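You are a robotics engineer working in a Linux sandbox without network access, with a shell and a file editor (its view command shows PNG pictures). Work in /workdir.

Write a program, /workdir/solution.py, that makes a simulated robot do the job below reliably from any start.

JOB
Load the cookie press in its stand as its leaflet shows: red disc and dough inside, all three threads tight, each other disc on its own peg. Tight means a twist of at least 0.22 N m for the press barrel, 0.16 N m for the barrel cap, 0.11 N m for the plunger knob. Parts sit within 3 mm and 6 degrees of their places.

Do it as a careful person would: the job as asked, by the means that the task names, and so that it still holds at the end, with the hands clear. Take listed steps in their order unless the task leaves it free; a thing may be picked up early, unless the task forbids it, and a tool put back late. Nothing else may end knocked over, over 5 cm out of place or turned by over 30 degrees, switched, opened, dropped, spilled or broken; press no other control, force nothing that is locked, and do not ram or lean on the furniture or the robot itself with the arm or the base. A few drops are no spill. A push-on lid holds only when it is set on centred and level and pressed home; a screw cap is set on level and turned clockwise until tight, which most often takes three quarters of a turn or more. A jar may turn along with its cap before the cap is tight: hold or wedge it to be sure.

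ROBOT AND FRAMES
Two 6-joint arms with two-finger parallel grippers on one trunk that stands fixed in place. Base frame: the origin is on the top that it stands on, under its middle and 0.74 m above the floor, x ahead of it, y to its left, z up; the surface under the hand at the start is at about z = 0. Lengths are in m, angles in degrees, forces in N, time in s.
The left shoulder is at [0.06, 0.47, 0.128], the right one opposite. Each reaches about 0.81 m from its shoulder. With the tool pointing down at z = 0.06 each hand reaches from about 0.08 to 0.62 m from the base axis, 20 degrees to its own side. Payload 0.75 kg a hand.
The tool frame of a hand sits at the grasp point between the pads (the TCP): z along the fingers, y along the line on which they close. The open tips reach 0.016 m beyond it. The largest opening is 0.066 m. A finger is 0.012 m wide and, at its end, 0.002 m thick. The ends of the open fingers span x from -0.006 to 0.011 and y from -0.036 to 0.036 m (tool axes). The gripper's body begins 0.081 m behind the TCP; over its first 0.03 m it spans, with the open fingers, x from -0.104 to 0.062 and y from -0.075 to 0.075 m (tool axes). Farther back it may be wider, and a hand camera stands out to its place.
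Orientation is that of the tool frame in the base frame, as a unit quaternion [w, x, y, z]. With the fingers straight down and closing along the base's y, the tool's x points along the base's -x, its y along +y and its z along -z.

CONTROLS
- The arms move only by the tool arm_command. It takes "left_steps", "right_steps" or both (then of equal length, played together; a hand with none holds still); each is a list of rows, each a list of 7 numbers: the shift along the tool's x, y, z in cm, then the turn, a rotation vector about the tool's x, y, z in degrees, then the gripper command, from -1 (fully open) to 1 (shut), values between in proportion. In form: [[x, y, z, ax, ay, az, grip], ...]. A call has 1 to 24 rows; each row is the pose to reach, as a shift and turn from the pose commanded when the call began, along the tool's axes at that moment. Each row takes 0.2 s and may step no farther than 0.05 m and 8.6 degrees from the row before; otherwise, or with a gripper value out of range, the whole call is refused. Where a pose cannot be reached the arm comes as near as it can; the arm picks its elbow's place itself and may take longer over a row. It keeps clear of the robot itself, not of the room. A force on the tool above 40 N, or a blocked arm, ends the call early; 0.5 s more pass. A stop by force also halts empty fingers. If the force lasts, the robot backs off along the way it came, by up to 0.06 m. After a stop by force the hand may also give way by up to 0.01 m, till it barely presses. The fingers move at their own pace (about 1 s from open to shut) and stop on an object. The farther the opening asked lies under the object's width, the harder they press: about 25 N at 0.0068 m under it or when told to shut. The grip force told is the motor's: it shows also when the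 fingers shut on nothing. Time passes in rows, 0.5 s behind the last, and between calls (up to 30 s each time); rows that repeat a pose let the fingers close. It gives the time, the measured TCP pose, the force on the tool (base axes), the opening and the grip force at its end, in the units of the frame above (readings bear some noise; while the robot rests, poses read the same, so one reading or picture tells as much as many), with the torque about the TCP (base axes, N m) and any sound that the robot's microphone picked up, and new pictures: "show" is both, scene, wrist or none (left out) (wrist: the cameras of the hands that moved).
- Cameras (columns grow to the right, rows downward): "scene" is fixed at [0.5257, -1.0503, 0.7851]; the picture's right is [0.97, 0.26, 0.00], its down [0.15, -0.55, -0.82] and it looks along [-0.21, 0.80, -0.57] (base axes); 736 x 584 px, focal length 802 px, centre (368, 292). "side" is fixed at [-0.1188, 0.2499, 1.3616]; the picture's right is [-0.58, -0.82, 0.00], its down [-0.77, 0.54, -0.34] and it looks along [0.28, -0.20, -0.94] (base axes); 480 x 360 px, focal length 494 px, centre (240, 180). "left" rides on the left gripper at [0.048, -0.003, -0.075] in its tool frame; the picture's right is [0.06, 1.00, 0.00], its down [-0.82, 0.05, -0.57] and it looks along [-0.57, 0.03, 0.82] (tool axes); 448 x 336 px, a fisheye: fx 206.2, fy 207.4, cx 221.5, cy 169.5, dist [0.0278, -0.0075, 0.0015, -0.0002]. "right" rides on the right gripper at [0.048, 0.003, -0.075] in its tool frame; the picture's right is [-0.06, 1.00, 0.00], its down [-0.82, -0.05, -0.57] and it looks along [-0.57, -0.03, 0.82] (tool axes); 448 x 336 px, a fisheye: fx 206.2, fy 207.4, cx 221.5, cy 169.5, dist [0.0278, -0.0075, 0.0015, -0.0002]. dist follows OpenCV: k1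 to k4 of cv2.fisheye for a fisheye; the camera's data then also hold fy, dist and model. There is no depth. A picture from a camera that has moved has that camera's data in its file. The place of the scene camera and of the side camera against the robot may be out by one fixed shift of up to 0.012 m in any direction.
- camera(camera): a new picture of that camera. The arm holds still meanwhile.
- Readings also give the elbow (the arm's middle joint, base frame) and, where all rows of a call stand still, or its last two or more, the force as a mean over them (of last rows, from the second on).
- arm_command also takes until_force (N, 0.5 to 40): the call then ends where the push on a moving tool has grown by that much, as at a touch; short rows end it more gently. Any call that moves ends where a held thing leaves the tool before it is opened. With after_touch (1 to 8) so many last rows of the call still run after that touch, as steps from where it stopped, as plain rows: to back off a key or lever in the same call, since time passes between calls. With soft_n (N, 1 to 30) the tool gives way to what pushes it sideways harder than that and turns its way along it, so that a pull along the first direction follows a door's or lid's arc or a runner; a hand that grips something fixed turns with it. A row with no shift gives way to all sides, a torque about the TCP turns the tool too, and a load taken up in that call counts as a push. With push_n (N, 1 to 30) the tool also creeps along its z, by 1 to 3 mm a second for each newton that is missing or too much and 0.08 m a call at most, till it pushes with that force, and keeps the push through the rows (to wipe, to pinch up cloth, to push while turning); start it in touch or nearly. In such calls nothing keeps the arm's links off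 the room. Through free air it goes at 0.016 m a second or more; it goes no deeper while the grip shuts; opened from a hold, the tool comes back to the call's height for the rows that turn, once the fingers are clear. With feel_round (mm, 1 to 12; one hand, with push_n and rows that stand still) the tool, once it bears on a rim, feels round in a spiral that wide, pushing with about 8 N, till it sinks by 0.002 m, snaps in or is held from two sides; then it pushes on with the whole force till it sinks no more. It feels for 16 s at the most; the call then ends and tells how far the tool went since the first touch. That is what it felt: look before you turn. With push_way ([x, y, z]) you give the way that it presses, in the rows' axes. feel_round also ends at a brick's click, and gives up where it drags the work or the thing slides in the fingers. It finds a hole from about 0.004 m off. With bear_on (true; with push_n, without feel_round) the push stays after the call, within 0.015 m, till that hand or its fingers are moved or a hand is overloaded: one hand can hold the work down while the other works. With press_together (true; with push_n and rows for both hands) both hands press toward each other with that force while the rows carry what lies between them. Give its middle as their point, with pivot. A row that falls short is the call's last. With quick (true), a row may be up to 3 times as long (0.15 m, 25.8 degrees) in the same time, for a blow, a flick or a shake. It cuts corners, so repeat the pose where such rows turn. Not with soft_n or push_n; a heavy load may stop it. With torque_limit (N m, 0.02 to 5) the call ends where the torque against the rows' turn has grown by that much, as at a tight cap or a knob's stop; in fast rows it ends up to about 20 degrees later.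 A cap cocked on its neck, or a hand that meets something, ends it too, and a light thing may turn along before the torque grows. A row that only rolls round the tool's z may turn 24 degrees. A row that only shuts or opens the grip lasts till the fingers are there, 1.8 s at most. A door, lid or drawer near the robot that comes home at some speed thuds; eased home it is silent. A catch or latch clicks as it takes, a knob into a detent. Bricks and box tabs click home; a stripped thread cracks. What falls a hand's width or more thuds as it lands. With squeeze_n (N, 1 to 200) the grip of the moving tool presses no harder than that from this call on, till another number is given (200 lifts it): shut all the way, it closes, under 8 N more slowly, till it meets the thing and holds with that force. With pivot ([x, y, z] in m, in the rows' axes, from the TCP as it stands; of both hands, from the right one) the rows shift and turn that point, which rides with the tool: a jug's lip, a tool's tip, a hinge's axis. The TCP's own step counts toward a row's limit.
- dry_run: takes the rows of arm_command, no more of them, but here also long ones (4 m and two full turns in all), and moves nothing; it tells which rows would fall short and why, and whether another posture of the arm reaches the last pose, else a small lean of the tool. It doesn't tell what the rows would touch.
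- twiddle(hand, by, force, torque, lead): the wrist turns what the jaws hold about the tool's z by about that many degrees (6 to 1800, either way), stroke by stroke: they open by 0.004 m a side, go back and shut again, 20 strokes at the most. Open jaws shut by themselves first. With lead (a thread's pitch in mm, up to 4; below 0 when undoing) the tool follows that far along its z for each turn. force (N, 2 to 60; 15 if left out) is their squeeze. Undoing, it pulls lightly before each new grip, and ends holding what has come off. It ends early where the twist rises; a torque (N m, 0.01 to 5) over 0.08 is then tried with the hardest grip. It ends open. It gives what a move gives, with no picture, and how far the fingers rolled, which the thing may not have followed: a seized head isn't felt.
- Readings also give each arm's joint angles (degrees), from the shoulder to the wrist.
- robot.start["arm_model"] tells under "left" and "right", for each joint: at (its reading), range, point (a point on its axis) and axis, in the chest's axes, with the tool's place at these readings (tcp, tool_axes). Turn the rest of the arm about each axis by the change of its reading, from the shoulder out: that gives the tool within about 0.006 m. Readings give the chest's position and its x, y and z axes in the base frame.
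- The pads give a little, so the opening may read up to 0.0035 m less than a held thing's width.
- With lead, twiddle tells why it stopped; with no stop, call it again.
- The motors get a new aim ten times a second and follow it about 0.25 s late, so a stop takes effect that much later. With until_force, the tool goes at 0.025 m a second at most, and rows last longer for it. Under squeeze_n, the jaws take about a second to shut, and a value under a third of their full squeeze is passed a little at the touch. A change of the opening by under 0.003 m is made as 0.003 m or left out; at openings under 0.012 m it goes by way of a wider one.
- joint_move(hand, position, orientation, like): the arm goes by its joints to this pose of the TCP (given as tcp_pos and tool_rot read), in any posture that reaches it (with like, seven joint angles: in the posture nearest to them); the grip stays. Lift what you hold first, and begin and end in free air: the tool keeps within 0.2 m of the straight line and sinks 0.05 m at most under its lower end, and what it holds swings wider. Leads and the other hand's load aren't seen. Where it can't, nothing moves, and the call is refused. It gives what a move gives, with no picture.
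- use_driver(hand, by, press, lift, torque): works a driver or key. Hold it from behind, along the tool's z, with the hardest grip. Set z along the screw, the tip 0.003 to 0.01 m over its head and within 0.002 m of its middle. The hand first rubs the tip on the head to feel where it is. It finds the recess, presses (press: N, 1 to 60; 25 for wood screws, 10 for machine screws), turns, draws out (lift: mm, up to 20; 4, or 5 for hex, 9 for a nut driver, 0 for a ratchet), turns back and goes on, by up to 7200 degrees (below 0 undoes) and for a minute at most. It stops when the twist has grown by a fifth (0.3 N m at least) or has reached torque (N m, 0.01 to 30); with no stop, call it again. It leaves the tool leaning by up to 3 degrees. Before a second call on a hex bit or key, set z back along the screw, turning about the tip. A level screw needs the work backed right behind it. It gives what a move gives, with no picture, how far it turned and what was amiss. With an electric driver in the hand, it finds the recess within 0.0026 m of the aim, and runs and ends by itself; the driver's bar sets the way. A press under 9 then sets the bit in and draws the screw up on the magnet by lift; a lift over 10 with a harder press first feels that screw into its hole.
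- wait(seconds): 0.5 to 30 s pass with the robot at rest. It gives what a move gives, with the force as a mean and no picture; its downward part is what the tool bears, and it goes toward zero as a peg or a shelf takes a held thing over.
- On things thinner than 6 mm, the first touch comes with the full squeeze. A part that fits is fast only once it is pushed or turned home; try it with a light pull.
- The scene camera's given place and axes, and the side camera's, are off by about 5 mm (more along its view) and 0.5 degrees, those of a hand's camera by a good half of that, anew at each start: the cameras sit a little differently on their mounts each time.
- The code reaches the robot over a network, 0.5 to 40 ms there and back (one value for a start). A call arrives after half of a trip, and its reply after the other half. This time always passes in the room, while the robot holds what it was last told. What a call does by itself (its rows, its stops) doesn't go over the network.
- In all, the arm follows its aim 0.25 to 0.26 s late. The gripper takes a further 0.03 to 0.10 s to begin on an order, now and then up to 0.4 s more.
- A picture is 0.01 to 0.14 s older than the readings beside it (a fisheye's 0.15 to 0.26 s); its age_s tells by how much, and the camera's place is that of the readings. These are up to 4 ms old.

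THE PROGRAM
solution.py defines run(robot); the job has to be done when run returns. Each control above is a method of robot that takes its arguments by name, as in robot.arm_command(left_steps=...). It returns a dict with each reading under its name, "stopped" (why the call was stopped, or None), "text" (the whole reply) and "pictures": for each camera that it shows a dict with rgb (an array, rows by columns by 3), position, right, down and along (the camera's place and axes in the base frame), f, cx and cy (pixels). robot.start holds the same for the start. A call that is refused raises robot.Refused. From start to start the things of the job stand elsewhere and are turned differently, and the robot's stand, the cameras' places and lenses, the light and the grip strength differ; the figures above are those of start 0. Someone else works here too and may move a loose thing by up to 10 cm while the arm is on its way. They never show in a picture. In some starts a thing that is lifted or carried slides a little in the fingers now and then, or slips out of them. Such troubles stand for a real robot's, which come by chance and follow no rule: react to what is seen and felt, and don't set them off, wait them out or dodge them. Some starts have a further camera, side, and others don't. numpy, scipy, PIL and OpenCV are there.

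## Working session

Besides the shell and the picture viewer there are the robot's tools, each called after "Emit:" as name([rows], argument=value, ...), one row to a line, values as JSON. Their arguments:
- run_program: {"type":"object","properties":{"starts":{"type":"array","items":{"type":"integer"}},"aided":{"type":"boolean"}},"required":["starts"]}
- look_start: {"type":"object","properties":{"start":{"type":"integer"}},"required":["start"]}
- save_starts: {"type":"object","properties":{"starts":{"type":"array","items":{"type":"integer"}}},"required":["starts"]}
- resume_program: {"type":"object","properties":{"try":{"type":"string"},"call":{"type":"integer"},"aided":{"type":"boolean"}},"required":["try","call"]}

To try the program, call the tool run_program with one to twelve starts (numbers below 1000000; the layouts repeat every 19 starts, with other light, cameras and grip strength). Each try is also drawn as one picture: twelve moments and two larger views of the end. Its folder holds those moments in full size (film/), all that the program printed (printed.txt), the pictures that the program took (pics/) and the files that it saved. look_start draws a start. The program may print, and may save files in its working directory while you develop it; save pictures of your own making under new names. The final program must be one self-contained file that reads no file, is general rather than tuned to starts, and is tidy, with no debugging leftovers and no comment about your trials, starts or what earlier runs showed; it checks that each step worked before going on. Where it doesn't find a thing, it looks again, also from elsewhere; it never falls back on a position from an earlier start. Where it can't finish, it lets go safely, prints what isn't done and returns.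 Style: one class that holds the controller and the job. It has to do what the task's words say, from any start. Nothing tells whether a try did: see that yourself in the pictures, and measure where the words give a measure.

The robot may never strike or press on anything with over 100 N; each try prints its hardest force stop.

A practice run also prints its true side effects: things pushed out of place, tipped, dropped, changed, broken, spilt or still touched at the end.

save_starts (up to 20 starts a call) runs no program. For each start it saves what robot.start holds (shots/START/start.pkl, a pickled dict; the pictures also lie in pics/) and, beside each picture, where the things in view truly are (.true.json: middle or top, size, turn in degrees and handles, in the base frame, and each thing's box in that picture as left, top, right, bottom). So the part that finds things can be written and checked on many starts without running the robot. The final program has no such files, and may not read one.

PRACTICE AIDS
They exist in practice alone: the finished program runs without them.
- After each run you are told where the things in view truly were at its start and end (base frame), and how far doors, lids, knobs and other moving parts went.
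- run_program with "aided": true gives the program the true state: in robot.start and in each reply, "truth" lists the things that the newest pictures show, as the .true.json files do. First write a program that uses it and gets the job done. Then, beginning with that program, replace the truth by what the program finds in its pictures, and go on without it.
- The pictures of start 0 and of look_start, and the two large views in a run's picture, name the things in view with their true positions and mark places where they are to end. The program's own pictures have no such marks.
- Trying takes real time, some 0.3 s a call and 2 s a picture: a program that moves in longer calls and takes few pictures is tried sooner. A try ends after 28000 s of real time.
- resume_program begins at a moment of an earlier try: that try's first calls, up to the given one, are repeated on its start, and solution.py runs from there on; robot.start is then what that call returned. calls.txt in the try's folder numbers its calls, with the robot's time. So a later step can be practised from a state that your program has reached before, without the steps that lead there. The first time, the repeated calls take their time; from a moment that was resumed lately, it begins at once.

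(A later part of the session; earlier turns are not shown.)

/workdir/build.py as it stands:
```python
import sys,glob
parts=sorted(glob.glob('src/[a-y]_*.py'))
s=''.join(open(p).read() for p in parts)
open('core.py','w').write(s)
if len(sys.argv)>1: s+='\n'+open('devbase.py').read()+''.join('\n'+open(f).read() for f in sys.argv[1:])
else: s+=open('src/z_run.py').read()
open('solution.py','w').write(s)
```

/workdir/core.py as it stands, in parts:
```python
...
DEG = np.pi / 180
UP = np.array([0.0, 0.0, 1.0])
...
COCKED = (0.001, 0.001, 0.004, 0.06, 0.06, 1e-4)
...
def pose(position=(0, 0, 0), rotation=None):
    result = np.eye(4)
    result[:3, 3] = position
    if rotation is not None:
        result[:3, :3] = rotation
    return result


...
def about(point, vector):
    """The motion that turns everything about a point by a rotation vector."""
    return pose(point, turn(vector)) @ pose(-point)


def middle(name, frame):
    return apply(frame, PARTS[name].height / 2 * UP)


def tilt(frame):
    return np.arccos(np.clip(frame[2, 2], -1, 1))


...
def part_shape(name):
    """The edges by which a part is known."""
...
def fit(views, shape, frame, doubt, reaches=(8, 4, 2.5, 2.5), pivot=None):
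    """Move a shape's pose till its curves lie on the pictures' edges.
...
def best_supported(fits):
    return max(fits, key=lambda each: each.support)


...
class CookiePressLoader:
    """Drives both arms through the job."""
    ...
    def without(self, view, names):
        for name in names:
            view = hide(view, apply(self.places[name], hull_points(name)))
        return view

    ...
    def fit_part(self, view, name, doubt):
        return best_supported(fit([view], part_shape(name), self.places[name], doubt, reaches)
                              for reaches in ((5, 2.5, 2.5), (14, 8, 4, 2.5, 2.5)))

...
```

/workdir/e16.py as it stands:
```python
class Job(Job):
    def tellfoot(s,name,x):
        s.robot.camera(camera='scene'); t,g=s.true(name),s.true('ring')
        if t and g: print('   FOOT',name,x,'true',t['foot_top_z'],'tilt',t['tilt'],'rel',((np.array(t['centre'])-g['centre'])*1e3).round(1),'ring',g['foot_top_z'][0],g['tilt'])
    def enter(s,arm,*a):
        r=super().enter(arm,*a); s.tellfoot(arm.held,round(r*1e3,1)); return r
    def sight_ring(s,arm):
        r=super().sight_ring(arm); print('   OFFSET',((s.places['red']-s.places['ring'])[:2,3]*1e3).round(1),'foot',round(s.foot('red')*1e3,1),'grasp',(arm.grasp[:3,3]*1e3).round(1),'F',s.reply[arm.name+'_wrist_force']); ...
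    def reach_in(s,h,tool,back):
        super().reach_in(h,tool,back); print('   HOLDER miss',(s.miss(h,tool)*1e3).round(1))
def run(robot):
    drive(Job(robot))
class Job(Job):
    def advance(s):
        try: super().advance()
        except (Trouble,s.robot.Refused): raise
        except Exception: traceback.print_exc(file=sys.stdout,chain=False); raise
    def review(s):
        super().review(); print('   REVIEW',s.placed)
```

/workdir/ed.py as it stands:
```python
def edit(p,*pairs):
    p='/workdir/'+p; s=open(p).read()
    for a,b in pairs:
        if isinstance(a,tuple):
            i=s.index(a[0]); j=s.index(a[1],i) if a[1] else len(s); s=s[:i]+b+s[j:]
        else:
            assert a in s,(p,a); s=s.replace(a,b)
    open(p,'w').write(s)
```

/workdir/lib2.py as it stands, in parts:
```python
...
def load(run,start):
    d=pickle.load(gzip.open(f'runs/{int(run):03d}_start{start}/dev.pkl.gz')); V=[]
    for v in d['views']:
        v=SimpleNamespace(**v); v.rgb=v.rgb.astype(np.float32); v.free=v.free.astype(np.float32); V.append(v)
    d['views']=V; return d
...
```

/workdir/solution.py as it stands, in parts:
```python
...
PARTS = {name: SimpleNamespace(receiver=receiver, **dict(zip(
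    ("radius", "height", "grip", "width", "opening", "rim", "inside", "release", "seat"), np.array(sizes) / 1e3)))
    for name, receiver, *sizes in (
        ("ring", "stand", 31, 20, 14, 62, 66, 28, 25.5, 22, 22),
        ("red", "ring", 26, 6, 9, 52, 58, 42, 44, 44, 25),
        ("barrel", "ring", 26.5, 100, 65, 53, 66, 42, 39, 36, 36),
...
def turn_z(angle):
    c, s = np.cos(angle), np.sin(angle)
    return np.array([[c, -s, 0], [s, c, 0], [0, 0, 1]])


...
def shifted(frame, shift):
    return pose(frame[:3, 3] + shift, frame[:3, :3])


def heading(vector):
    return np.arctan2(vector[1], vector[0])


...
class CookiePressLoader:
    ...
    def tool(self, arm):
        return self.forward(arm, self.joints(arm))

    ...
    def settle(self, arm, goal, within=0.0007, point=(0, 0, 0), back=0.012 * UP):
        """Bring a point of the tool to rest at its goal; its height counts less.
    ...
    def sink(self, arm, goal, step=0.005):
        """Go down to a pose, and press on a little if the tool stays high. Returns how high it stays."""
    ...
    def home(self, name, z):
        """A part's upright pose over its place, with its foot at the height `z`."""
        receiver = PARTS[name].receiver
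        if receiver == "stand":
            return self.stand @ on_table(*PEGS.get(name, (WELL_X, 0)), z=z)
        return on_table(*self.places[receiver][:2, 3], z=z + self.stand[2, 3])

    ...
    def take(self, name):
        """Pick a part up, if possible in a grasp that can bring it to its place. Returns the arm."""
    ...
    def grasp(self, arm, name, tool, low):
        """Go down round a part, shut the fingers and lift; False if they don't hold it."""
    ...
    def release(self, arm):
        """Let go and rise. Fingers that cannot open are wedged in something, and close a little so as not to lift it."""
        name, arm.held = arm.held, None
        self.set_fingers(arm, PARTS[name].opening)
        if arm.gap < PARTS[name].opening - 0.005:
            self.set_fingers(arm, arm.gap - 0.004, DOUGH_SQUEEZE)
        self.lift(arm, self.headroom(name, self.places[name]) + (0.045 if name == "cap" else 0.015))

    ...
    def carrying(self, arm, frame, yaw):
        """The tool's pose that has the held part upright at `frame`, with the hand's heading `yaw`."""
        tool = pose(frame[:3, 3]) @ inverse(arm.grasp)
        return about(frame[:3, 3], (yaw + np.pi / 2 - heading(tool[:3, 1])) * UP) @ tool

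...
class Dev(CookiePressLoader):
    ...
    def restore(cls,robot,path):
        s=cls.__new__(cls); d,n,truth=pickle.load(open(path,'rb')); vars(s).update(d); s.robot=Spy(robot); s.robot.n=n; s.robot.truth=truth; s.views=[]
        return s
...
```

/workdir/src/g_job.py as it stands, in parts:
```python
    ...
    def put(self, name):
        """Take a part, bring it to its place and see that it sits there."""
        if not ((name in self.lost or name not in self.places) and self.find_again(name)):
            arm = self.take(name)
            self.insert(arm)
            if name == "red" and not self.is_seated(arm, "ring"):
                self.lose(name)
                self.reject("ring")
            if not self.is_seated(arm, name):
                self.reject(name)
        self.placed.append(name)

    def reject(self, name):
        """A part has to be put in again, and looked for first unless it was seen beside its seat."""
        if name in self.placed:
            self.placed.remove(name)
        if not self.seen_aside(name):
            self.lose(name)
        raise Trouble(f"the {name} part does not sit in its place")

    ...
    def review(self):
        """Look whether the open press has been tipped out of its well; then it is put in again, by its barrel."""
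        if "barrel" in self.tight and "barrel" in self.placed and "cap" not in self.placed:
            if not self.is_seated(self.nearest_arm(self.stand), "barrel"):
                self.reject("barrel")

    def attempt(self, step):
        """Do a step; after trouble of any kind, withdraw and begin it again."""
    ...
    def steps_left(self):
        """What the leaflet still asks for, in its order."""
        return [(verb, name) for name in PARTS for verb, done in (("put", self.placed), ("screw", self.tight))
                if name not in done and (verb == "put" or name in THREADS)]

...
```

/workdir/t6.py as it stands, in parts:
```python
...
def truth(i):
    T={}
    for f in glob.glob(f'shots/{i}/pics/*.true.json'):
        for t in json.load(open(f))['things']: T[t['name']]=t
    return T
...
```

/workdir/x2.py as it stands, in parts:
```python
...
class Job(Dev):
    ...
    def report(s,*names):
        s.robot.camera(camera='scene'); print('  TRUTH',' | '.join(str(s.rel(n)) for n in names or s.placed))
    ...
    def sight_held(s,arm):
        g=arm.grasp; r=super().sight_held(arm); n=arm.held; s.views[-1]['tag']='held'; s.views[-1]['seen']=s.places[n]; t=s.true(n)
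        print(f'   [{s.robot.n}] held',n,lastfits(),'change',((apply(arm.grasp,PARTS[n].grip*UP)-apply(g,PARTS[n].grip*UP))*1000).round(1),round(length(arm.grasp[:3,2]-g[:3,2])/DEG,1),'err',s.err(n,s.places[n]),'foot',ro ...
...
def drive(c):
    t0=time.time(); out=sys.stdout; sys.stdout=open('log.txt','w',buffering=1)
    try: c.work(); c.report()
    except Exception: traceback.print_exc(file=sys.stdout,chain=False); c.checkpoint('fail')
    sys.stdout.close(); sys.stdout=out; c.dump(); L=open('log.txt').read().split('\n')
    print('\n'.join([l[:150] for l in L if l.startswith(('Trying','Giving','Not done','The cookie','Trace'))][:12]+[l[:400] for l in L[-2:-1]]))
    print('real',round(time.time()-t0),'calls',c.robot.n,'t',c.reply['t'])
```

```bash
cd /workdir && cut -c1-200 runs/079_start68/log.txt | head -70; grep -H "slipped" runs/0[5-7]*/log.txt | cut -c1-120
```

```text
 plan barrel 0.15 left lean 75
   [498] sight barrel 1.00/68 1.00/68 err [ 2.1  2.6 -0. ] tilt 0.0
   [508] held barrel 1.00/68 1.00/72 change [-0.2 -0.3 -0.9] 0.6 err [2.  2.5 0.3] foot 111.3 tilt 1.1 1 F [0.3, -0.2, -4.3]
  TRUTH ring [0. 3.] z20 t9 y135 | red [-1.  5.] z25 t9 y-70 | dough [ 1. -3.] z32 t9 y-89 | barrel [ 0. -5.] z30 t9 y-62
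 plan plunger 0.03 left lean 0
   [523] sight plunger 0.88/65 0.88/65 err [ 0.7  2.1 -0.7] tilt 0.0
   [527] sight plunger 0.88/69 0.88/69 err [ 1.   2.1 -1.3] tilt 0.0
   [530] sight plunger 0.79/77 0.79/77 err [ 0.9  2.1 -0.5] tilt 0.0
   [536] held plunger 0.79/77 0.97/62 change [ 1.1 -0.4 -1.4] 0.6 err [1.2 2.5 1.2] foot 69.2 tilt 0.4 0 F [0.3, 0.5, -2.9]
   [541] stand True 0.88/40 0.89/40 err [ 1.4  2.6 -0.1] 0.4
   [541] sight barrel 0.36/40 1.00/22 err [-3.7  2.8 -4.2] tilt 0.5
   [547] held plunger 1.00/22 0.89/62 change [-0.5 -0.2 -0.1] 0.0 err [1.8 1.6 0.8] foot 143.8 tilt 0.0 0 F [0.9, -3.6, -0.2]
   [547] moved? False 0.94/97 [ 0.5 -0.2  0. ]
   [551] held plunger 0.94/97 0.87/63 change [ 0.4 -0.1 -0.8] 0.0 err [1.  2.3 1.2] foot 117.2 tilt 0.3 1 F [0.9, -0.1, 0.0]
   FOOT plunger 117.2 true [0.115, 0.206] tilt 1 rel [-13.   1. 124.] ring 0.02 9
   [561] stand True 0.83/96 0.83/96 err [2.4 2.4 0.1] 0.2
   [561] seated? plunger False 0.30/111[ 1.  -1.2  7.5]t0.3 0.38/110[1.1 0.2 2.7]t5.0
   [564] stand True 0.90/139 0.90/139 err [3.  2.4 0. ] 0.2
   [564] seated? plunger False 0.54/110[2.5 1.1 4.5]t0.2 0.64/108[2.1 1.2 7.2]t2.8
Trying again: the plunger part does not sit in its place.
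   [571] stand True 0.90/60 0.90/60 err [ 3.4  2.6 -0.1] 0.2
   [571] seated? barrel True 0.97/71[-1.5  1.2  0.4]t0.2 0.94/71[-1.1  0.8  1.2]t0.7
   REVIEW ['ring', 'red', 'dough', 'barrel']
 plan plunger 0.02 left lean 0
   [577] sight plunger 0.40/67 0.60/68 err [-0.1  2.3  3.8] tilt 0.2
   [580] sight plunger 0.74/69 0.75/69 err [1.1 0.9 2.3] tilt 0.2
   [583] sight plunger 0.70/77 0.79/77 err [1.3 1.4 1.4] tilt 0.2
   [591] held plunger 0.79/77 0.92/63 change [ 0.8 -0.6  0.8] 0.4 err [1.2 1.4 0.5] foot 160.5 tilt 0.1 1 F [-2.3, 3.2, -3.0]
   [596] stand True 0.92/42 0.92/42 err [ 2.3  2.7 -0.1] 0.6
   [596] sight barrel 0.85/39 0.85/39 err [ 0.9  2.3 -0.1] tilt 0.1
   [602] held plunger 0.85/39 0.92/63 change [ 0.   0.2 -0.1] 0.0 err [2.  2.2 0.5] foot 143.5 tilt 0.1 1 F [3.2, -4.0, 1.1]
   [602] moved? False 0.95/96 [ 0.5 -0.3  0.1]
   [607] held plunger 0.52/33 0.48/89 change [-0.7 -0.2  1. ] 0.7 err [1.4 1.1 0. ] foot 113.0 tilt 0.9 1 F [1.2, -0.2, 0.8]
   FOOT plunger 113.1 true [0.113, 0.204] tilt 1 rel [ -1.   1. 126.] ring 0.022 0
   [616] stand True 0.89/121 0.89/121 err [ 2.7  2.2 -0.2] 0.3
   [616] seated? plunger True 0.72/111[ 0.5 -0.1  0.2]t0.2 0.72/111[ 0.6 -0.1  0.2]t0.2
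  TRUTH ring [-1.  0.] z22 t0 y135 | red [-2.  1.] z25 t0 y-70 | dough [-1. -2.] z31 t0 y-89 | barrel [-1.  0.] z31 t0 y-61 | plunger [-2.  0.] z91 t0 y151
Traceback (most recent call last):
  File "solution.py", line 2023, in advance
    try: super().advance()
         ~~~~~~~~~~~~~~~^^
  File "solution.py", line 1859, in advance
    (self.put if verb == "put" else self.screw)(name)
    ~~~~~~~~~~~~~~~~~~~~~~~~~~~~~~~~~~~~~~~~~~~^^^^^^
  File "solution.py", line 1980, in put
    super().put(n); c.report(); c.checkpoint(n)
                                ~~~~~~~~~~~~^^^
  File "solution.py", line 1914, in checkpoint
    pickle.dump((d,s.robot.n,s.robot.truth),open(f'ck_{tag}.pkl','wb')); print(f'== checkpoint {tag} call {s.robot.n} t={s.reply["t"]}')
    ~~~~~~~~~~~^^^^^^^^^^^^^^^^^^^^^^^^^^^^^^^^^^^^^^^^^^^^^^^^^^^^^^^^
AttributeError: Can't get local object 'run.<locals>.lp'
Trying again: Can't get local object 'run.<locals>.lp'.
   [623] stand True 0.98/68 0.98/68 err [ 3.4  2.7 -0. ] 0.3
   [623] seated? barrel True 0.97/68[-1.8  1.4  0.4]t0.1 0.97/68[-1.8  1.1  0.9]t0.3
   REVIEW ['ring', 'red', 'dough', 'barrel', 'plunger']
 plan cap 0.01 left lean 0
   [629] sight cap 1.00/88 1.00/88 err [ 1.4  3.2 -0.9] tilt 0.0
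   [632] sight cap 0.95/88 0.95/88 err [ 1.   3.6 -0.2] tilt 0.0
   [639] held cap 0.95/88 1.00/76 change [ 0.4 -0.8 -0.1] 0.3 err [0.6 3.2 0.2] foot 56.7 tilt 0.3 0 F [0.3, -0.5, -1.4]
   [644] stand True 1.00/22 1.00/22 err [ 2.5  2.5 -0. ] 0.5
   [644] sight barrel 0.84/37 0.84/37 err [ 0.9  2.3 -0. ] tilt 0.1
   [650] held cap 0.84/37 0.99/77 change [-0.3  0.3  0.2] 0.3 err [ 0.9  2.6 -0.2] foot 180.3 tilt 0.4 0 F [1.0, -3.4, 0.2]
   [650] moved? False 0.97/68 [ 0.3  0.  -0. ]
   [655] held cap 0.97/68 0.89/76 change [-0.2 -0.4 -0. ] 0.5 err [ 1.5  2.6 -0.4] foot 150.1 tilt 0.5 0 F [1.7, -4.0, 0.9]
   FOOT cap 150.1 true [0.15, 0.167] tilt 0 rel [ -1.   0. 127.] ring 0.022 0
   [659] held cap 0.54/68 0.29/75 change [-0.2  0.2  0.2] 0.7 err [ 0.9  1.8 -0.1] foot 141.4 tilt 0.9 1 F [0.4, -0.8, 1.5]
   [659] moved? False 0.96/87 [ 0.3 -0.1  0. ]
   [667] held cap 0.49/67 0.28/78 change [ 0.6 -0.  -0.2] 0.2 err [ 1.   2.3 -0.5] foot 124.0 tilt 0.7 1 F [-1.2, 1.1, 6.0]
   FOOT cap 124.0 true [0.124, 0.142] tilt 1 rel [  1.   0. 101.] ring 0.022 1
   [673] stand True 0.89/119 0.89/119 err [ 2.1  2.1 -0.1] 0.5
runs/055_start16/log.txt:Trying again: the barrel part slipped from the fingers.
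runs/055_start16/log.txt:Giving up: the barrel part slipped from the fingers.
runs/068_start17/log.txt:Trying again: the plunger part slipped from the fingers.
runs/069_start18/log.txt:Trying again: the plunger part slipped from the fingers.
runs/074_start62/log.txt:Trying again: the plunger part slipped from the fingers.
runs/075_start24/log.txt:Trying again: the ring part slipped from the fingers.
runs/075_start62/log.txt:Trying again: the ring part slipped from the fingers.
```

```bash
cd /workdir && python3 - <<'E'
from ed import edit
edit('src/g_job.py',
('''                self.reject(name)
        self.placed.append(name)
''','''                self.reject(name)
        self.placed.append(name)
        if PARTS[name].receiver == "barrel":
            self.review()
'''))
E
cat > e18.py <<'E'
class Job(Job):
    def load_press(c):
        if c.cock:
            c.placed.remove('barrel'); arm=c.take('barrel'); c.sight_held(arm)
            yaw=heading(c.tool(arm)[:3,1])-np.pi/2
            side=turn_z(yaw)@(0,0.005,0)
            c.settle(arm,shifted(c.carrying(arm,c.home('barrel',0.045),yaw),side),0.001,point=arm.grasp[:3,3])
            c.sink(arm,shifted(c.carrying(arm,c.home('barrel',0.037),yaw),side),0.002)
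            c.release(arm); c.placed.append('barrel'); c.places['barrel']=c.home('barrel',0.031); c.report()
        with suppress(Trouble): c.review()
        while c.steps_left()[0][1]!='plunger': c.attempt(c.advance)
def run(robot):
    s=68 if abs(robot.start['t']-614.7)<5 else 66
    c=Job.restore(robot,f'/workdir/runs/076_start{s}/ck_dough.pkl')
    c.barrel_end_known=True; c.cock=s==68
    drive(c)
E
python3 build.py x2.py e16.py e18.py && python3 -m py_compile solution.py
```

```text
(no output)
```

Emit:
resume_program(try="076_start68", call=494, aided=true)

```text
start 68: the program ran to its end; ended at 761 s after 127 calls; force stops 0; side effects: none; picture: runs/080_start68/film.png
truly, at the start (base frame, m): press stand middle [0.291, -0.025, 0.028], turned -90.0 degrees; nose ring middle [0.11, 0.094, 0.01], turned 129.0 degrees; blue disc middle [0.331, -0.27, 0.016], turned -86.0 degrees; red disc middle [0.405, -0.265, 0.016], turned -86.0 degrees; green disc middle [0.479, -0.259, 0.016], turned -86.0 degrees; yellow disc middle [0.553, -0.254, 0.016], turned -86.0 degrees; chilled dough log middle [0.177, 0.259, 0.034], turned -91.0 degrees; press plunger middle [0.417, 0.217, 0.045], turned -175.0 degrees; press barrel middle [0.58, 0.308, 0.026], turned -4.0 degrees; barrel cap middle [0.446, 0.101, 0.009], turned -70.0 degrees; plunger knob middle [0.443, -0.114, 0.016], turned 74.0 degrees; ribbed drainer middle [0.442, -0.262, 0.007], turned -86.0 degrees; white saucer middle [0.177, 0.259, 0.007], turned -91.0 degrees; press leaflet middle [0.626, 0.012, 0.133], turned -92.0 degrees; cake pillar middle [0.357, -0.53, 0.05], turned -90.0 degrees; sugar bee middle [0.305, -0.53, 0.038], turned 0.0 degrees
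truly, at the end (base frame, m): press stand middle [0.292, -0.028, 0.028], turned -90.0 degrees; nose ring middle [0.297, 0.04, 0.037], turned 135.0 degrees; blue disc middle [0.331, -0.27, 0.016], turned -86.0 degrees; red disc middle [0.299, 0.041, 0.033], turned -70.0 degrees; green disc middle [0.479, -0.259, 0.016], turned -86.0 degrees; yellow disc middle [0.553, -0.254, 0.016], turned -86.0 degrees; chilled dough log middle [0.29, 0.039, 0.065], turned -88.0 degrees; press plunger middle [0.417, 0.217, 0.045], turned -175.0 degrees; press barrel middle [0.289, 0.04, 0.085], turned -62.0 degrees; barrel cap middle [0.446, 0.101, 0.009], turned -70.0 degrees; plunger knob middle [0.443, -0.114, 0.016], turned 74.0 degrees; sugar bee middle [0.253, -0.53, 0.038], turned 0.0 degrees; sugar bee middle [0.305, -0.53, 0.038], turned 0.0 degrees; cake pillar middle [0.357, -0.53, 0.05], turned -90.0 degrees; sugar bee middle [0.253, -0.585, 0.038], turned 0.0 degrees; sugar bee middle [0.305, -0.585, 0.038], turned 0.0 degrees
Trying again: the barrel part could not be picked up.
Trying again: the barrel part could not be picked up.
Trying again: the barrel part could not be picked up.
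Trying again: the barrel part could not be picked up.
Trying again: the barrel part could not be picked up.
Trying again: the barrel part could not be picked up.
Trying again: the barrel part could not be picked up.
Giving up: the barrel part could not be picked up.
Not done: put the barrel part, put the plunger part, put the cap part, screw the cap part, put the knob part, screw the knob part, put the blue part, 
  TRUTH ring [0. 5.] z20 t10 y135 | red [-1.  7.] z25 t10 y-70 | dough [ 1. -2.] z32 t10 y-88
real 165 calls 621 t 761.3
```

Emit:
resume_program(try="076_start66", call=478, aided=true)

```text
start 66: the program ran to its end; ended at 1156 s after 448 calls; force stops 0; side effects: none; picture: runs/081_start66/film.png
truly, at the start (base frame, m): press stand middle [0.308, -0.083, 0.028], turned -95.0 degrees; nose ring middle [0.163, -0.12, 0.01], turned -177.0 degrees; blue disc middle [0.246, -0.367, 0.016], turned -79.0 degrees; red disc middle [0.319, -0.353, 0.016], turned -79.0 degrees; green disc middle [0.391, -0.338, 0.016], turned -79.0 degrees; yellow disc middle [0.464, -0.324, 0.016], turned -79.0 degrees; chilled dough log middle [0.394, 0.237, 0.034], turned -84.0 degrees; press plunger middle [0.496, 0.046, 0.045], turned -8.0 degrees; press barrel middle [0.126, 0.003, 0.026], turned 122.0 degrees; barrel cap middle [0.531, 0.239, 0.009], turned -85.0 degrees; plunger knob middle [0.44, -0.025, 0.016], turned -101.0 degrees; ribbed drainer middle [0.355, -0.345, 0.007], turned -79.0 degrees; white saucer middle [0.394, 0.237, 0.007], turned -84.0 degrees; press leaflet middle [0.634, -0.03, 0.133], turned -90.0 degrees; cake pillar middle [0.357, -0.58, 0.05], turned -90.0 degrees; sugar bee middle [0.305, -0.58, 0.038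], turned 0.0 degrees
truly, at the end (base frame, m): press stand middle [0.308, -0.088, 0.028], turned -95.0 degrees; nose ring middle [0.314, -0.02, 0.032], turned -29.0 degrees; blue disc middle [0.246, -0.367, 0.016], turned -79.0 degrees; red disc middle [0.314, -0.019, 0.028], turned 119.0 degrees; green disc middle [0.391, -0.338, 0.016], turned -79.0 degrees; yellow disc middle [0.464, -0.324, 0.016], turned -79.0 degrees; chilled dough log middle [0.315, -0.02, 0.061], turned 91.0 degrees; press plunger middle [0.496, 0.046, 0.045], turned -8.0 degrees; press barrel middle [0.314, -0.02, 0.081], turned 109.0 degrees; barrel cap middle [0.531, 0.239, 0.009], turned -85.0 degrees; plunger knob middle [0.44, -0.025, 0.016], turned -101.0 degrees; sugar bee middle [0.305, -0.58, 0.038], turned 0.0 degrees; sugar bee middle [0.253, -0.58, 0.038], turned 0.0 degrees; cake pillar middle [0.357, -0.58, 0.05], turned -90.0 degrees; ribbed drainer middle [0.355, -0.345, 0.007], turned -79.0 degrees; sugar bee middle [0.305, -0.635, 0.038], turned 0.0 degrees
Trying again: the barrel part does not sit in its place.
Trying again: the barrel part does not sit in its place.
Trying again: the barrel part does not sit in its place.
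Trying again: the barrel part does not sit in its place.
Trying again: the barrel part does not sit in its place.
Trying again: the barrel part does not sit in its place.
Not done: put the plunger part, put the cap part, screw the cap part, put the knob part, screw the knob part, put the blue part, put the green part, p
  TRUTH ring [-0.3  0.1] z22 t0 y-29 | red [-1.3 -0. ] z25 t0 y119 | dough [-0.4  1. ] z31 t0 y91 | barrel [-0.3  0.1] z31 t0 y109
real 969 calls 914 t 1155.6
```

```bash
cd /workdir && cut -c1-200 runs/080_start68/log.txt | head -50; echo; cut -c1-200 runs/081_start66/log.txt | head -60
```

```text
 plan barrel 0.15 left lean 75
   [498] sight barrel 1.00/68 1.00/68 err [ 2.2  2.7 -0.1] tilt 0.0
   [507] held barrel 1.00/68 1.00/72 change [-0.2 -0.1 -1. ] 0.6 err [ 1.   2.7 -0. ] foot 111.0 tilt 1.2 1 F [0.3, 0.7, -3.8]
  TRUTH ring [0. 5.] z20 t10 y135 | red [-1.  7.] z25 t10 y-70 | dough [ 1. -2.] z32 t10 y-88 | barrel [ 0. -3.] z30 t10 y-62
   [519] stand True 0.84/104 0.84/104 err [ 2.9  2.5 -0. ] 0.3
   [519] seated? barrel False 0.49/70[ 0.5 -0.6  0.7]t0.1 0.74/68[0.1 0.2 0.6]t6.6
   [522] stand True 0.90/163 0.90/163 err [2.9 2.4 0.1] 0.2
   [522] seated? barrel False 0.70/71[-1.2 -0.4 -9.9]t0.3 0.93/58[ 1.5 -0.   8.4]t10.5
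 plan barrel 0.15 left lean 75
   [526] sight barrel 0.21/68 0.40/71 err None tilt None
Trying again: the barrel part could not be picked up.
   REVIEW ['ring', 'red', 'dough']
   [532] stand True 0.83/139 0.83/139 err [ 2.7  2.5 -0.1] 0.2
   [532] seated? barrel False 0.48/70[-0.2  0.5  2.7]t0.1 0.76/67[-0.   0.1  0.9]t6.6
   [535] stand True 0.90/168 0.90/168 err [2.8 2.6 0.1] 0.2
   [535] seated? barrel False 0.69/72[-1.2 -0.5 -9.8]t0.3 0.73/60[ 0.7 -1.9  5.7]t9.0
 plan barrel 0.15 left lean 75
   [539] sight barrel 0.27/70 0.63/71 err None tilt None
Trying again: the barrel part could not be picked up.
   REVIEW ['ring', 'red', 'dough']
   [545] stand True 0.85/136 0.85/136 err [ 2.6  2.5 -0.2] 0.2
   [545] seated? barrel False 0.47/70[ 0.7 -0.7  0.4]t0.1 0.75/68[0.  0.  0.8]t6.6
   [548] stand True 0.92/168 0.92/168 err [2.9 2.6 0.1] 0.2
   [548] seated? barrel False 0.69/72[-1.2 -0.5 -9.6]t0.3 0.85/60[ 1.2 -0.7  7.9]t10.2
 plan barrel 0.15 left lean 75
   [552] sight barrel 0.26/70 0.27/70 err None tilt None
Trying again: the barrel part could not be picked up.
   REVIEW ['ring', 'red', 'dough']
   [558] stand True 0.83/136 0.83/136 err [ 2.6  2.4 -0.1] 0.3
   [558] seated? barrel False 0.48/70[-0.1  0.3  2.4]t0.1 0.75/68[0.  0.1 0.8]t6.6
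   [561] stand True 0.90/168 0.90/168 err [2.8 2.6 0.1] 0.2
   [561] seated? barrel False 0.69/71[-1.2 -0.5 -9.8]t0.3 0.73/60[ 0.8 -1.7  5.8]t9.1
 plan barrel 0.15 left lean 75
   [565] sight barrel 0.21/70 0.38/70 err None tilt None
Trying again: the barrel part could not be picked up.
   REVIEW ['ring', 'red', 'dough']
   [571] stand True 0.84/138 0.84/138 err [ 2.7  2.4 -0.1] 0.2
   [571] seated? barrel False 0.46/70[ 0.5 -1.   0.2]t0.1 0.74/68[-0.1  0.1  0.3]t6.5
   [574] stand True 0.91/167 0.91/167 err [2.9 2.3 0.1] 0.2
   [574] seated? barrel False 0.70/70[ -0.9  -0.7 -10. ]t0.2 0.70/60[ 0.6 -1.9  4.5]t8.3
 plan barrel 0.15 left lean 75
   [578] sight barrel 0.23/70 0.26/70 err None tilt None
Trying again: the barrel part could not be picked up.
   REVIEW ['ring', 'red', 'dough']
   [584] stand True 0.84/138 0.85/138 err [ 2.8  2.1 -0.1] 0.2
   [584] seated? barrel False 0.45/70[-0.  -0.9  0.4]t0.2 0.76/67[0.  0.2 1. ]t6.7
   [587] stand True 0.90/168 0.91/168 err [2.8 2.5 0.1] 0.2
   [587] seated? barrel False 0.70/71[-0.9 -0.6 -9.9]t0.2 0.75/60[ 1.1 -1.1  7. ]t9.8
 plan barrel 0.15 left lean 75
   [591] sight barrel 0.26/70 0.43/71 err None tilt None

   [481] stand True 0.92/98 0.92/98 err [ 3.2 -0.9 -0.1] 0.2
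   [481] seated? barrel False 0.12/68[0.4 0.  3.4]t0.1 0.10/70[0.  0.  1.4]t1.7
   [485] stand True 0.91/165 0.91/165 err [ 3.3 -0.5 -0.2] 0.1
   [485] seated? barrel False 0.23/72[-0.9 -2.2  1.9]t0.3 0.26/72[-0.2  0.1 -0.1]t5.4
   [488] stand True 0.91/132 0.91/132 err [ 3.3 -0.7  0.1] 0.2
   [488] seated? barrel False 0.13/68[-0.1 -0.2  3.3]t0.0 0.14/69[ 0.1 -0.   1.3]t1.4
   [492] stand True 0.93/167 0.93/167 err [ 3.6 -0.5 -0.2] 0.2
   [492] seated? barrel False 0.21/72[-0.4 -2.1  1.6]t0.3 0.22/72[ 0.1 -0.3  1.8]t5.1
 survey missing [] ring:144 red:139 barrel:4 dough:174 plunger:8 cap:3 knob:4 blue:1 green:4 yellow:4
 plan barrel 0.82 left lean 75
   [550] sight barrel 1.00/84 1.00/84 err [ 3.1 -0.  -1.4] tilt 90.0
   [556] sight barrel 0.92/84 0.93/84 err [ 3.5 -0.1 -1. ] tilt 90.0
   [563] held barrel 0.93/84 1.00/74 change [1.1 0.6 0.9] 3.1 err [ 2.9 -0.8 -0.7] foot 104.0 tilt 93.1 93 F [0.1, 0.8, -2.9]
   [568] stand True 0.89/27 0.89/27 err [ 3.9 -0.4 -0.1] 0.3
   [568] sight ring 0.17/157 0.51/161 err [ 94.1   7.2 -32.8] tilt 1.2
REFUSED joint_move it found no way there; nothing moved {'position': [0.289, -0.012, 0.226], 'like': [65.854, 4.81, 0.0, 117.935, 8.67, -23.334, -4.55]}
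   [575] held barrel 0.51/161 0.99/74 change [-2.   0.3  1.4] 0.7 err [ 3.9  0.2 -0.4] foot 54.6 tilt 0.9 1 F [-0.3, 1.2, -0.6]
   [575] moved? False 0.60/38 [ 0.7 -0.9  0.2]
   [581] held barrel 0.60/38 1.00/72 change [-0.  -0.1 -0.3] 1.5 err [3.8 0.  0.1] foot 37.1 tilt 0.3 1 F [0.5, -1.8, 7.0]
   FOOT barrel 37.2 true [0.037, 0.138] tilt 1 rel [ 0.  1. 49.] ring 0.028 1
   [592] stand True 0.86/117 0.86/117 err [ 3.2 -0.7  0. ] 0.1
   [592] seated? barrel False 0.99/71[ 0.2 -2.9  7.2]t0.2 0.76/76[-1.  -0.1 -1. ]t6.4
   [595] stand True 0.90/165 0.89/165 err [ 3.3 -0.4  0.1] 0.1
   [595] seated? barrel False 0.99/68[ 0.6 -3.6  5.3]t0.3 0.99/68[ 0.3 -3.   6.5]t0.8
Trying again: the barrel part does not sit in its place.
   REVIEW ['ring', 'red', 'dough']
 plan barrel 0.9 left lean 75
   [603] sight barrel 0.99/68 0.99/68 err [ 3.  -0.7 -0.2] tilt 0.3
   [614] held barrel 0.99/68 0.99/74 change [-0.2  0.7  0.2] 0.3 err [ 3.3 -0.2  0.3] foot 117.3 tilt 1.1 1 F [-1.4, -1.2, -3.7]
REFUSED joint_move it found no way there; nothing moved {'position': [0.241, -0.077, 0.218], 'like': [73.341, 39.458, 0.0, 33.486, -4.717, 91.701, 16.502]}
   [620] stand True 0.88/26 0.89/27 err [ 3.7  0.2 -0.1] 0.3
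   [620] sight ring 0.16/157 0.49/161 err [ 93.2  10.5 -31.8] tilt 1.4
REFUSED joint_move it found no way there; nothing moved {'position': [0.287, -0.011, 0.227], 'like': [65.89, 3.911, 0.0, 116.949, 9.959, -18.684, -5.323]}
   [627] held barrel 0.49/161 0.99/74 change [-0.  -0.1  0.2] 0.3 err [3.9 0.4 0.1] foot 54.1 tilt 0.4 1 F [0.0, -0.4, -0.7]
   [627] moved? False 0.67/46 [-1.5 -1.9  0.1]
   [634] held barrel 0.67/46 1.00/74 change [-0.1  0.   0. ] 1.6 err [ 4.2 -0.1  0.1] foot 37.1 tilt 0.1 1 F [0.5, -2.1, 7.9]
   FOOT barrel 37.2 true [0.037, 0.138] tilt 1 rel [ 0.  1. 49.] ring 0.028 1
   [645] stand True 0.79/117 0.80/117 err [ 3.1 -0.9 -0. ] 0.1
   [645] seated? barrel False 0.97/72[-0.5 -1.9  6.6]t0.1 0.96/72[-0.5 -1.6  7.6]t0.5
   [648] stand True 0.92/166 0.92/166 err [ 3.4 -0.5  0. ] 0.2
   [648] seated? barrel False 1.00/68[-0.1 -2.4  4.9]t0.2 1.00/68[ 0.1 -2.1  4.9]t0.5
Trying again: the barrel part does not sit in its place.
   REVIEW ['ring', 'red', 'dough']
 plan barrel 0.89 left lean 75
   [656] sight barrel 1.00/68 1.00/68 err [ 3.4 -0.8 -0.7] tilt 0.2
   [667] held barrel 1.00/68 0.90/72 change [-0.8  0.4  0.3] 0.8 err [ 3.3 -0.9  0.2] foot 116.2 tilt 1.8 1 F [-0.1, -0.3, -3.3]
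REFUSED joint_move it found no way there; nothing moved {'position': [0.241, -0.077, 0.218], 'like': [73.346, 39.648, 0.0, 33.137, -4.768, 91.869, 16.706]}
   [673] stand True 0.93/27 0.93/27 err [ 4.   0.2 -0.2] 0.3
   [673] sight ring 0.13/157 0.52/161 err [ 92.6   8.5 -32.7] tilt 1.4
REFUSED joint_move it found no way there; nothing moved {'position': [0.289, -0.013, 0.227], 'like': [65.951, 4.418, 0.0, 116.805, 10.446, -19.845, -6.203]}
   [680] held barrel 0.52/161 0.92/72 change [-0.3  0.3 -0.2] 0.2 err [ 4.1 -0.6  0.1] foot 52.1 tilt 0.3 1 F [-0.6, -1.9, -0.5]
   [680] moved? False 0.73/46 [ 0.  -2.2  0.2]
   [686] held barrel 0.73/46 0.95/73 change [0.2 0.4 0.1] 1.5 err [ 4.6 -0.1  0.3] foot 37.3 tilt 0.4 0 F [1.8, -1.1, 6.7]
   FOOT barrel 37.4 true [0.037, 0.137] tilt 0 rel [-1.  0. 49.] ring 0.028 0
   [697] stand True 0.84/112 0.84/112 err [ 3.1 -0.6 -0.1] 0.1
   [697] seated? barrel False 0.99/72[3.4 0.4 6.3]t0.3 0.94/72[2.7 0.2 6.7]t0.8
   [700] stand True 0.92/166 0.92/166 err [ 3.5 -0.4  0. ] 0.1
   [700] seated? barrel False 0.99/70[2.9 0.3 6.7]t0.2 1.00/68[1.9 0.5 9.5]t1.2
Trying again: the barrel part does not sit in its place.
   REVIEW ['ring', 'red', 'dough']
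```

```bash
cd /workdir && cat > t79.py <<'E'
from lib2 import *
for run,start,ns in((80,68,(519,522,526,539)),(79,68,(541,)),(76,66,(477,506))):
  d=load(run,start); c=CookiePressLoader.__new__(CookiePressLoader); c.arms=d['arms']
  for v in [v for v in d['views'] if v.n in ns]:
    c.stand=v.stand; c.places=dict(v.places); c.placed=['ring','red','barrel','dough']; c.tight=['barrel']
    c.places['ring']=c.home('ring',0.022); c.places['barrel']=c.home('barrel',0.031); F=c.places['barrel']
    if v.held: v=c.without(v,[v.held])
    t=v.truth['press barrel']; st=v.truth['press stand']; off=c.stand[:3,3]-[*st['centre'][:2],0]
    def show(tag,s): print(run,v.n,tag,round(s.share,2),s.visible,'foot',((s.pose-F)[:3,3]*1e3).round(1),'tilt',round(tilt(s.pose)/DEG,1),(s.pose[:2,2]/DEG).round(1),'mid err',((middle('barrel',s.pose)-t['centre']-off)*1e3).round(1),t['tilt'])
    show('cocked',c.fit_part(v,'barrel',COCKED))
    for doubt in ((0.002,0.002,0.003,0.12,0.12,1e-4),(0.004,0.004,0.003,0.15,0.15,1e-4)):
        show('foot  ',c.fit_part(v,'barrel',doubt))
        P=pose(middle('barrel',F))
        show('middle',best_supported(fit([v],part_shape('barrel'),F,doubt,r,P) for r in((5,2.5,2.5),(14,8,4,2.5,2.5))))
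    G=[about(P[:3,3],10*DEG*turn_z(y*DEG)[:,0])@shifted(F,0.004*UP) for y in range(0,360,60)]
    show('multi ',best_supported(fit([v],part_shape('barrel'),g,(0.003,0.003,0.002,0.06,0.06,1e-4),(10,5,2.5,2.5),P) for g in G)); print()
E
python3 t79.py
```

```text
80 519 cocked 0.74 68.0 foot [ 0.  -0.2  1.4] tilt 6.6 [-6.5 -0.9] mid err [-2.9 -1.  -2.9] 10
80 519 foot   0.86 69.0 foot [ 3.7  4.1 -0.6] tilt 9.1 [-7.9 -4.5] mid err [-0.4  0.1 -5.2] 10
80 519 middle 0.8 69.0 foot [ 4.3  4.2 -1.1] tilt 9.4 [-8.  -4.9] mid err [ 0.  -0.1 -5.8] 10
80 519 foot   0.87 69.0 foot [ 3.9  4.2 -0.4] tilt 9.3 [-8.  -4.6] mid err [-0.3  0.3 -5.1] 10
80 519 middle 0.8 69.0 foot [ 4.   4.4 -0.4] tilt 9.4 [-8.1 -4.6] mid err [-0.3  0.3 -5.1] 10
80 519 multi  1.0 64.0 foot [4.4 0.3 4.9] tilt 9.7 [-9.7  0.2] mid err [-1.3  0.5  0.2] 10

80 522 cocked 0.92 60.0 foot [ 1.6 -0.5  9.6] tilt 10.7 [-10.6   0.7] mid err [-5.   0.2  4.7] 10
80 522 foot   0.92 60.0 foot [ 4.3 -0.7  5.3] tilt 10.0 [-9.9  0.5] mid err [-1.7 -0.3  0.5] 10
80 522 middle 0.92 60.0 foot [ 7.2 -1.3  0.5] tilt 9.2 [-9.1  0.3] mid err [ 1.9 -1.  -4.1] 10
80 522 foot   0.92 60.0 foot [ 6.  -1.4  2.4] tilt 9.5 [-9.4  0.6] mid err [ 0.4 -0.9 -2.3] 10
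80 522 middle 0.92 60.0 foot [ 7.  -1.4  1. ] tilt 9.3 [-9.2  0.5] mid err [ 1.5 -1.  -3.7] 10
80 522 multi  0.95 60.0 foot [ 5.3 -0.4  4. ] tilt 9.9 [-9.8  0.1] mid err [-0.6 -0.3 -0.7] 10

80 526 cocked 0.75 68.0 foot [ 0.2 -0.2  3.1] tilt 7.0 [-7.  -0.3] mid err [-3.1 -0.5 -1.3] 10
80 526 foot   0.75 68.0 foot [-0.2 -0.4  1.2] tilt 6.4 [-6.3 -1.1] mid err [-2.9 -1.4 -3.1] 10
80 526 middle 0.91 70.0 foot [ 4.   4.1 -1. ] tilt 9.4 [-7.8 -5.1] mid err [ 0.  -0.4 -5.7] 10
80 526 foot   0.91 69.0 foot [ 3.8  4.1 -0.6] tilt 9.3 [-7.8 -4.9] mid err [-0.2 -0.2 -5.3] 10
80 526 middle 0.91 69.0 foot [ 3.8  4.2 -0.6] tilt 9.3 [-7.8 -4.9] mid err [-0.2 -0.1 -5.2] 10
80 526 multi  1.0 64.0 foot [4.4 0.2 5.1] tilt 9.8 [-9.7  0.1] mid err [-1.2  0.3  0.4] 10

80 539 cocked 0.74 66.0 foot [ 0.1 -0.5  2.8] tilt 6.8 [-6.7 -0.4] mid err [-3.  -0.8 -1.6] 10
80 539 foot   0.72 69.0 foot [-0.6 -0.5  0. ] tilt 5.9 [-5.6 -1.8] mid err [-2.8 -2.  -4.2] 10
80 539 middle 0.9 68.0 foot [ 4.2  3.9 -1.2] tilt 9.4 [-7.7 -5.2] mid err [ 0.2 -0.6 -5.8] 10
80 539 foot   0.91 68.0 foot [ 4.   4.  -0.8] tilt 9.3 [-7.7 -5. ] mid err [-0.  -0.4 -5.4] 10
80 539 middle 0.9 68.0 foot [ 4.   4.  -0.7] tilt 9.3 [-7.8 -5. ] mid err [ 0.  -0.3 -5.3] 10
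80 539 multi  1.0 64.0 foot [4.6 0.  5. ] tilt 9.8 [-9.7  0. ] mid err [-1.1  0.1  0.2] 10

79 541 cocked 0.35 36.0 foot [0.2 0.3 1.4] tilt 3.0 [-1.7  2.5] mid err [ 3.5  2.5 -2.6] 9
79 541 foot   0.33 39.0 foot [0.1 0.9 0.3] tilt 3.3 [-1.6  2.8] mid err [ 3.5  3.3 -3.8] 9
79 541 middle 0.31 46.0 foot [-2.3 -3.3 -0.9] tilt 3.6 [1.1 3.5] mid err [ 3.5 -0.3 -5. ] 9
79 541 foot   0.35 39.0 foot [-2.2  4.3 -0.1] tilt 0.9 [-0.2  0.9] mid err [ 2.3  5.1 -4.1] 9
79 541 middle 0.4 38.0 foot [-1.6 -0.8 -0.3] tilt 2.8 [0.2 2.8] mid err [ 3.3  1.6 -4.4] 9
79 541 multi  0.31 56.0 foot [-3.5  8.4  4.9] tilt 5.7 [ 5.1 -2.7] mid err [5.6 6.1 0.6] 9

76 477 cocked 0.96 80.0 foot [-6.8 -0.7  2.9] tilt 11.2 [11.  -1.9] mid err [ 1.5 -1.6 -3.1] 11
76 477 foot   1.0 80.0 foot [-7.7 -1.4  2.1] tilt 12.2 [11.9 -2.2] mid err [ 1.4 -2.6 -4. ] 11
76 477 middle 1.0 80.0 foot [-8.3 -0.4  5. ] tilt 11.2 [11.1 -0.7] mid err [ 0.1 -0.3 -0.9] 11
76 477 foot   1.0 80.0 foot [-7.9 -1.6  1.9] tilt 12.4 [12.1 -2.3] mid err [ 1.4 -2.8 -4.3] 11
76 477 middle 1.0 80.0 foot [-8.1 -0.9  3.7] tilt 11.7 [11.6 -1.4] mid err [ 0.7 -1.4 -2.4] 11
76 477 multi  1.0 80.0 foot [-8.2 -0.3  5.2] tilt 11.1 [11.  -0.7] mid err [ 0.1 -0.1 -0.7] 11

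76 506 cocked 0.97 76.0 foot [-5.4 -0.2 -9.2] tilt 14.7 [14.5 -0. ] mid err [  5.9   0.6 -15.8] 11
76 506 foot   1.0 72.0 foot [-7.6  0.  -1.4] tilt 12.6 [12.5 -0.2] mid err [ 2.   0.6 -7.6] 11
76 506 middle 1.0 72.0 foot [-9.   0.   3.6] tilt 11.3 [11.3 -0.2] mid err [-0.5  0.5 -2.4] 11
76 506 foot   1.0 72.0 foot [-8.3  0.   1.1] tilt 12.0 [11.9 -0.2] mid err [ 0.7  0.6 -5. ] 11
76 506 middle 1.0 72.0 foot [-8.8  0.   3. ] tilt 11.5 [11.4 -0.2] mid err [-0.2  0.6 -3.1] 11
76 506 multi  1.0 72.0 foot [-9.4 -0.2  5.2] tilt 10.9 [10.8 -0.2] mid err [-1.3  0.5 -0.7] 11
```

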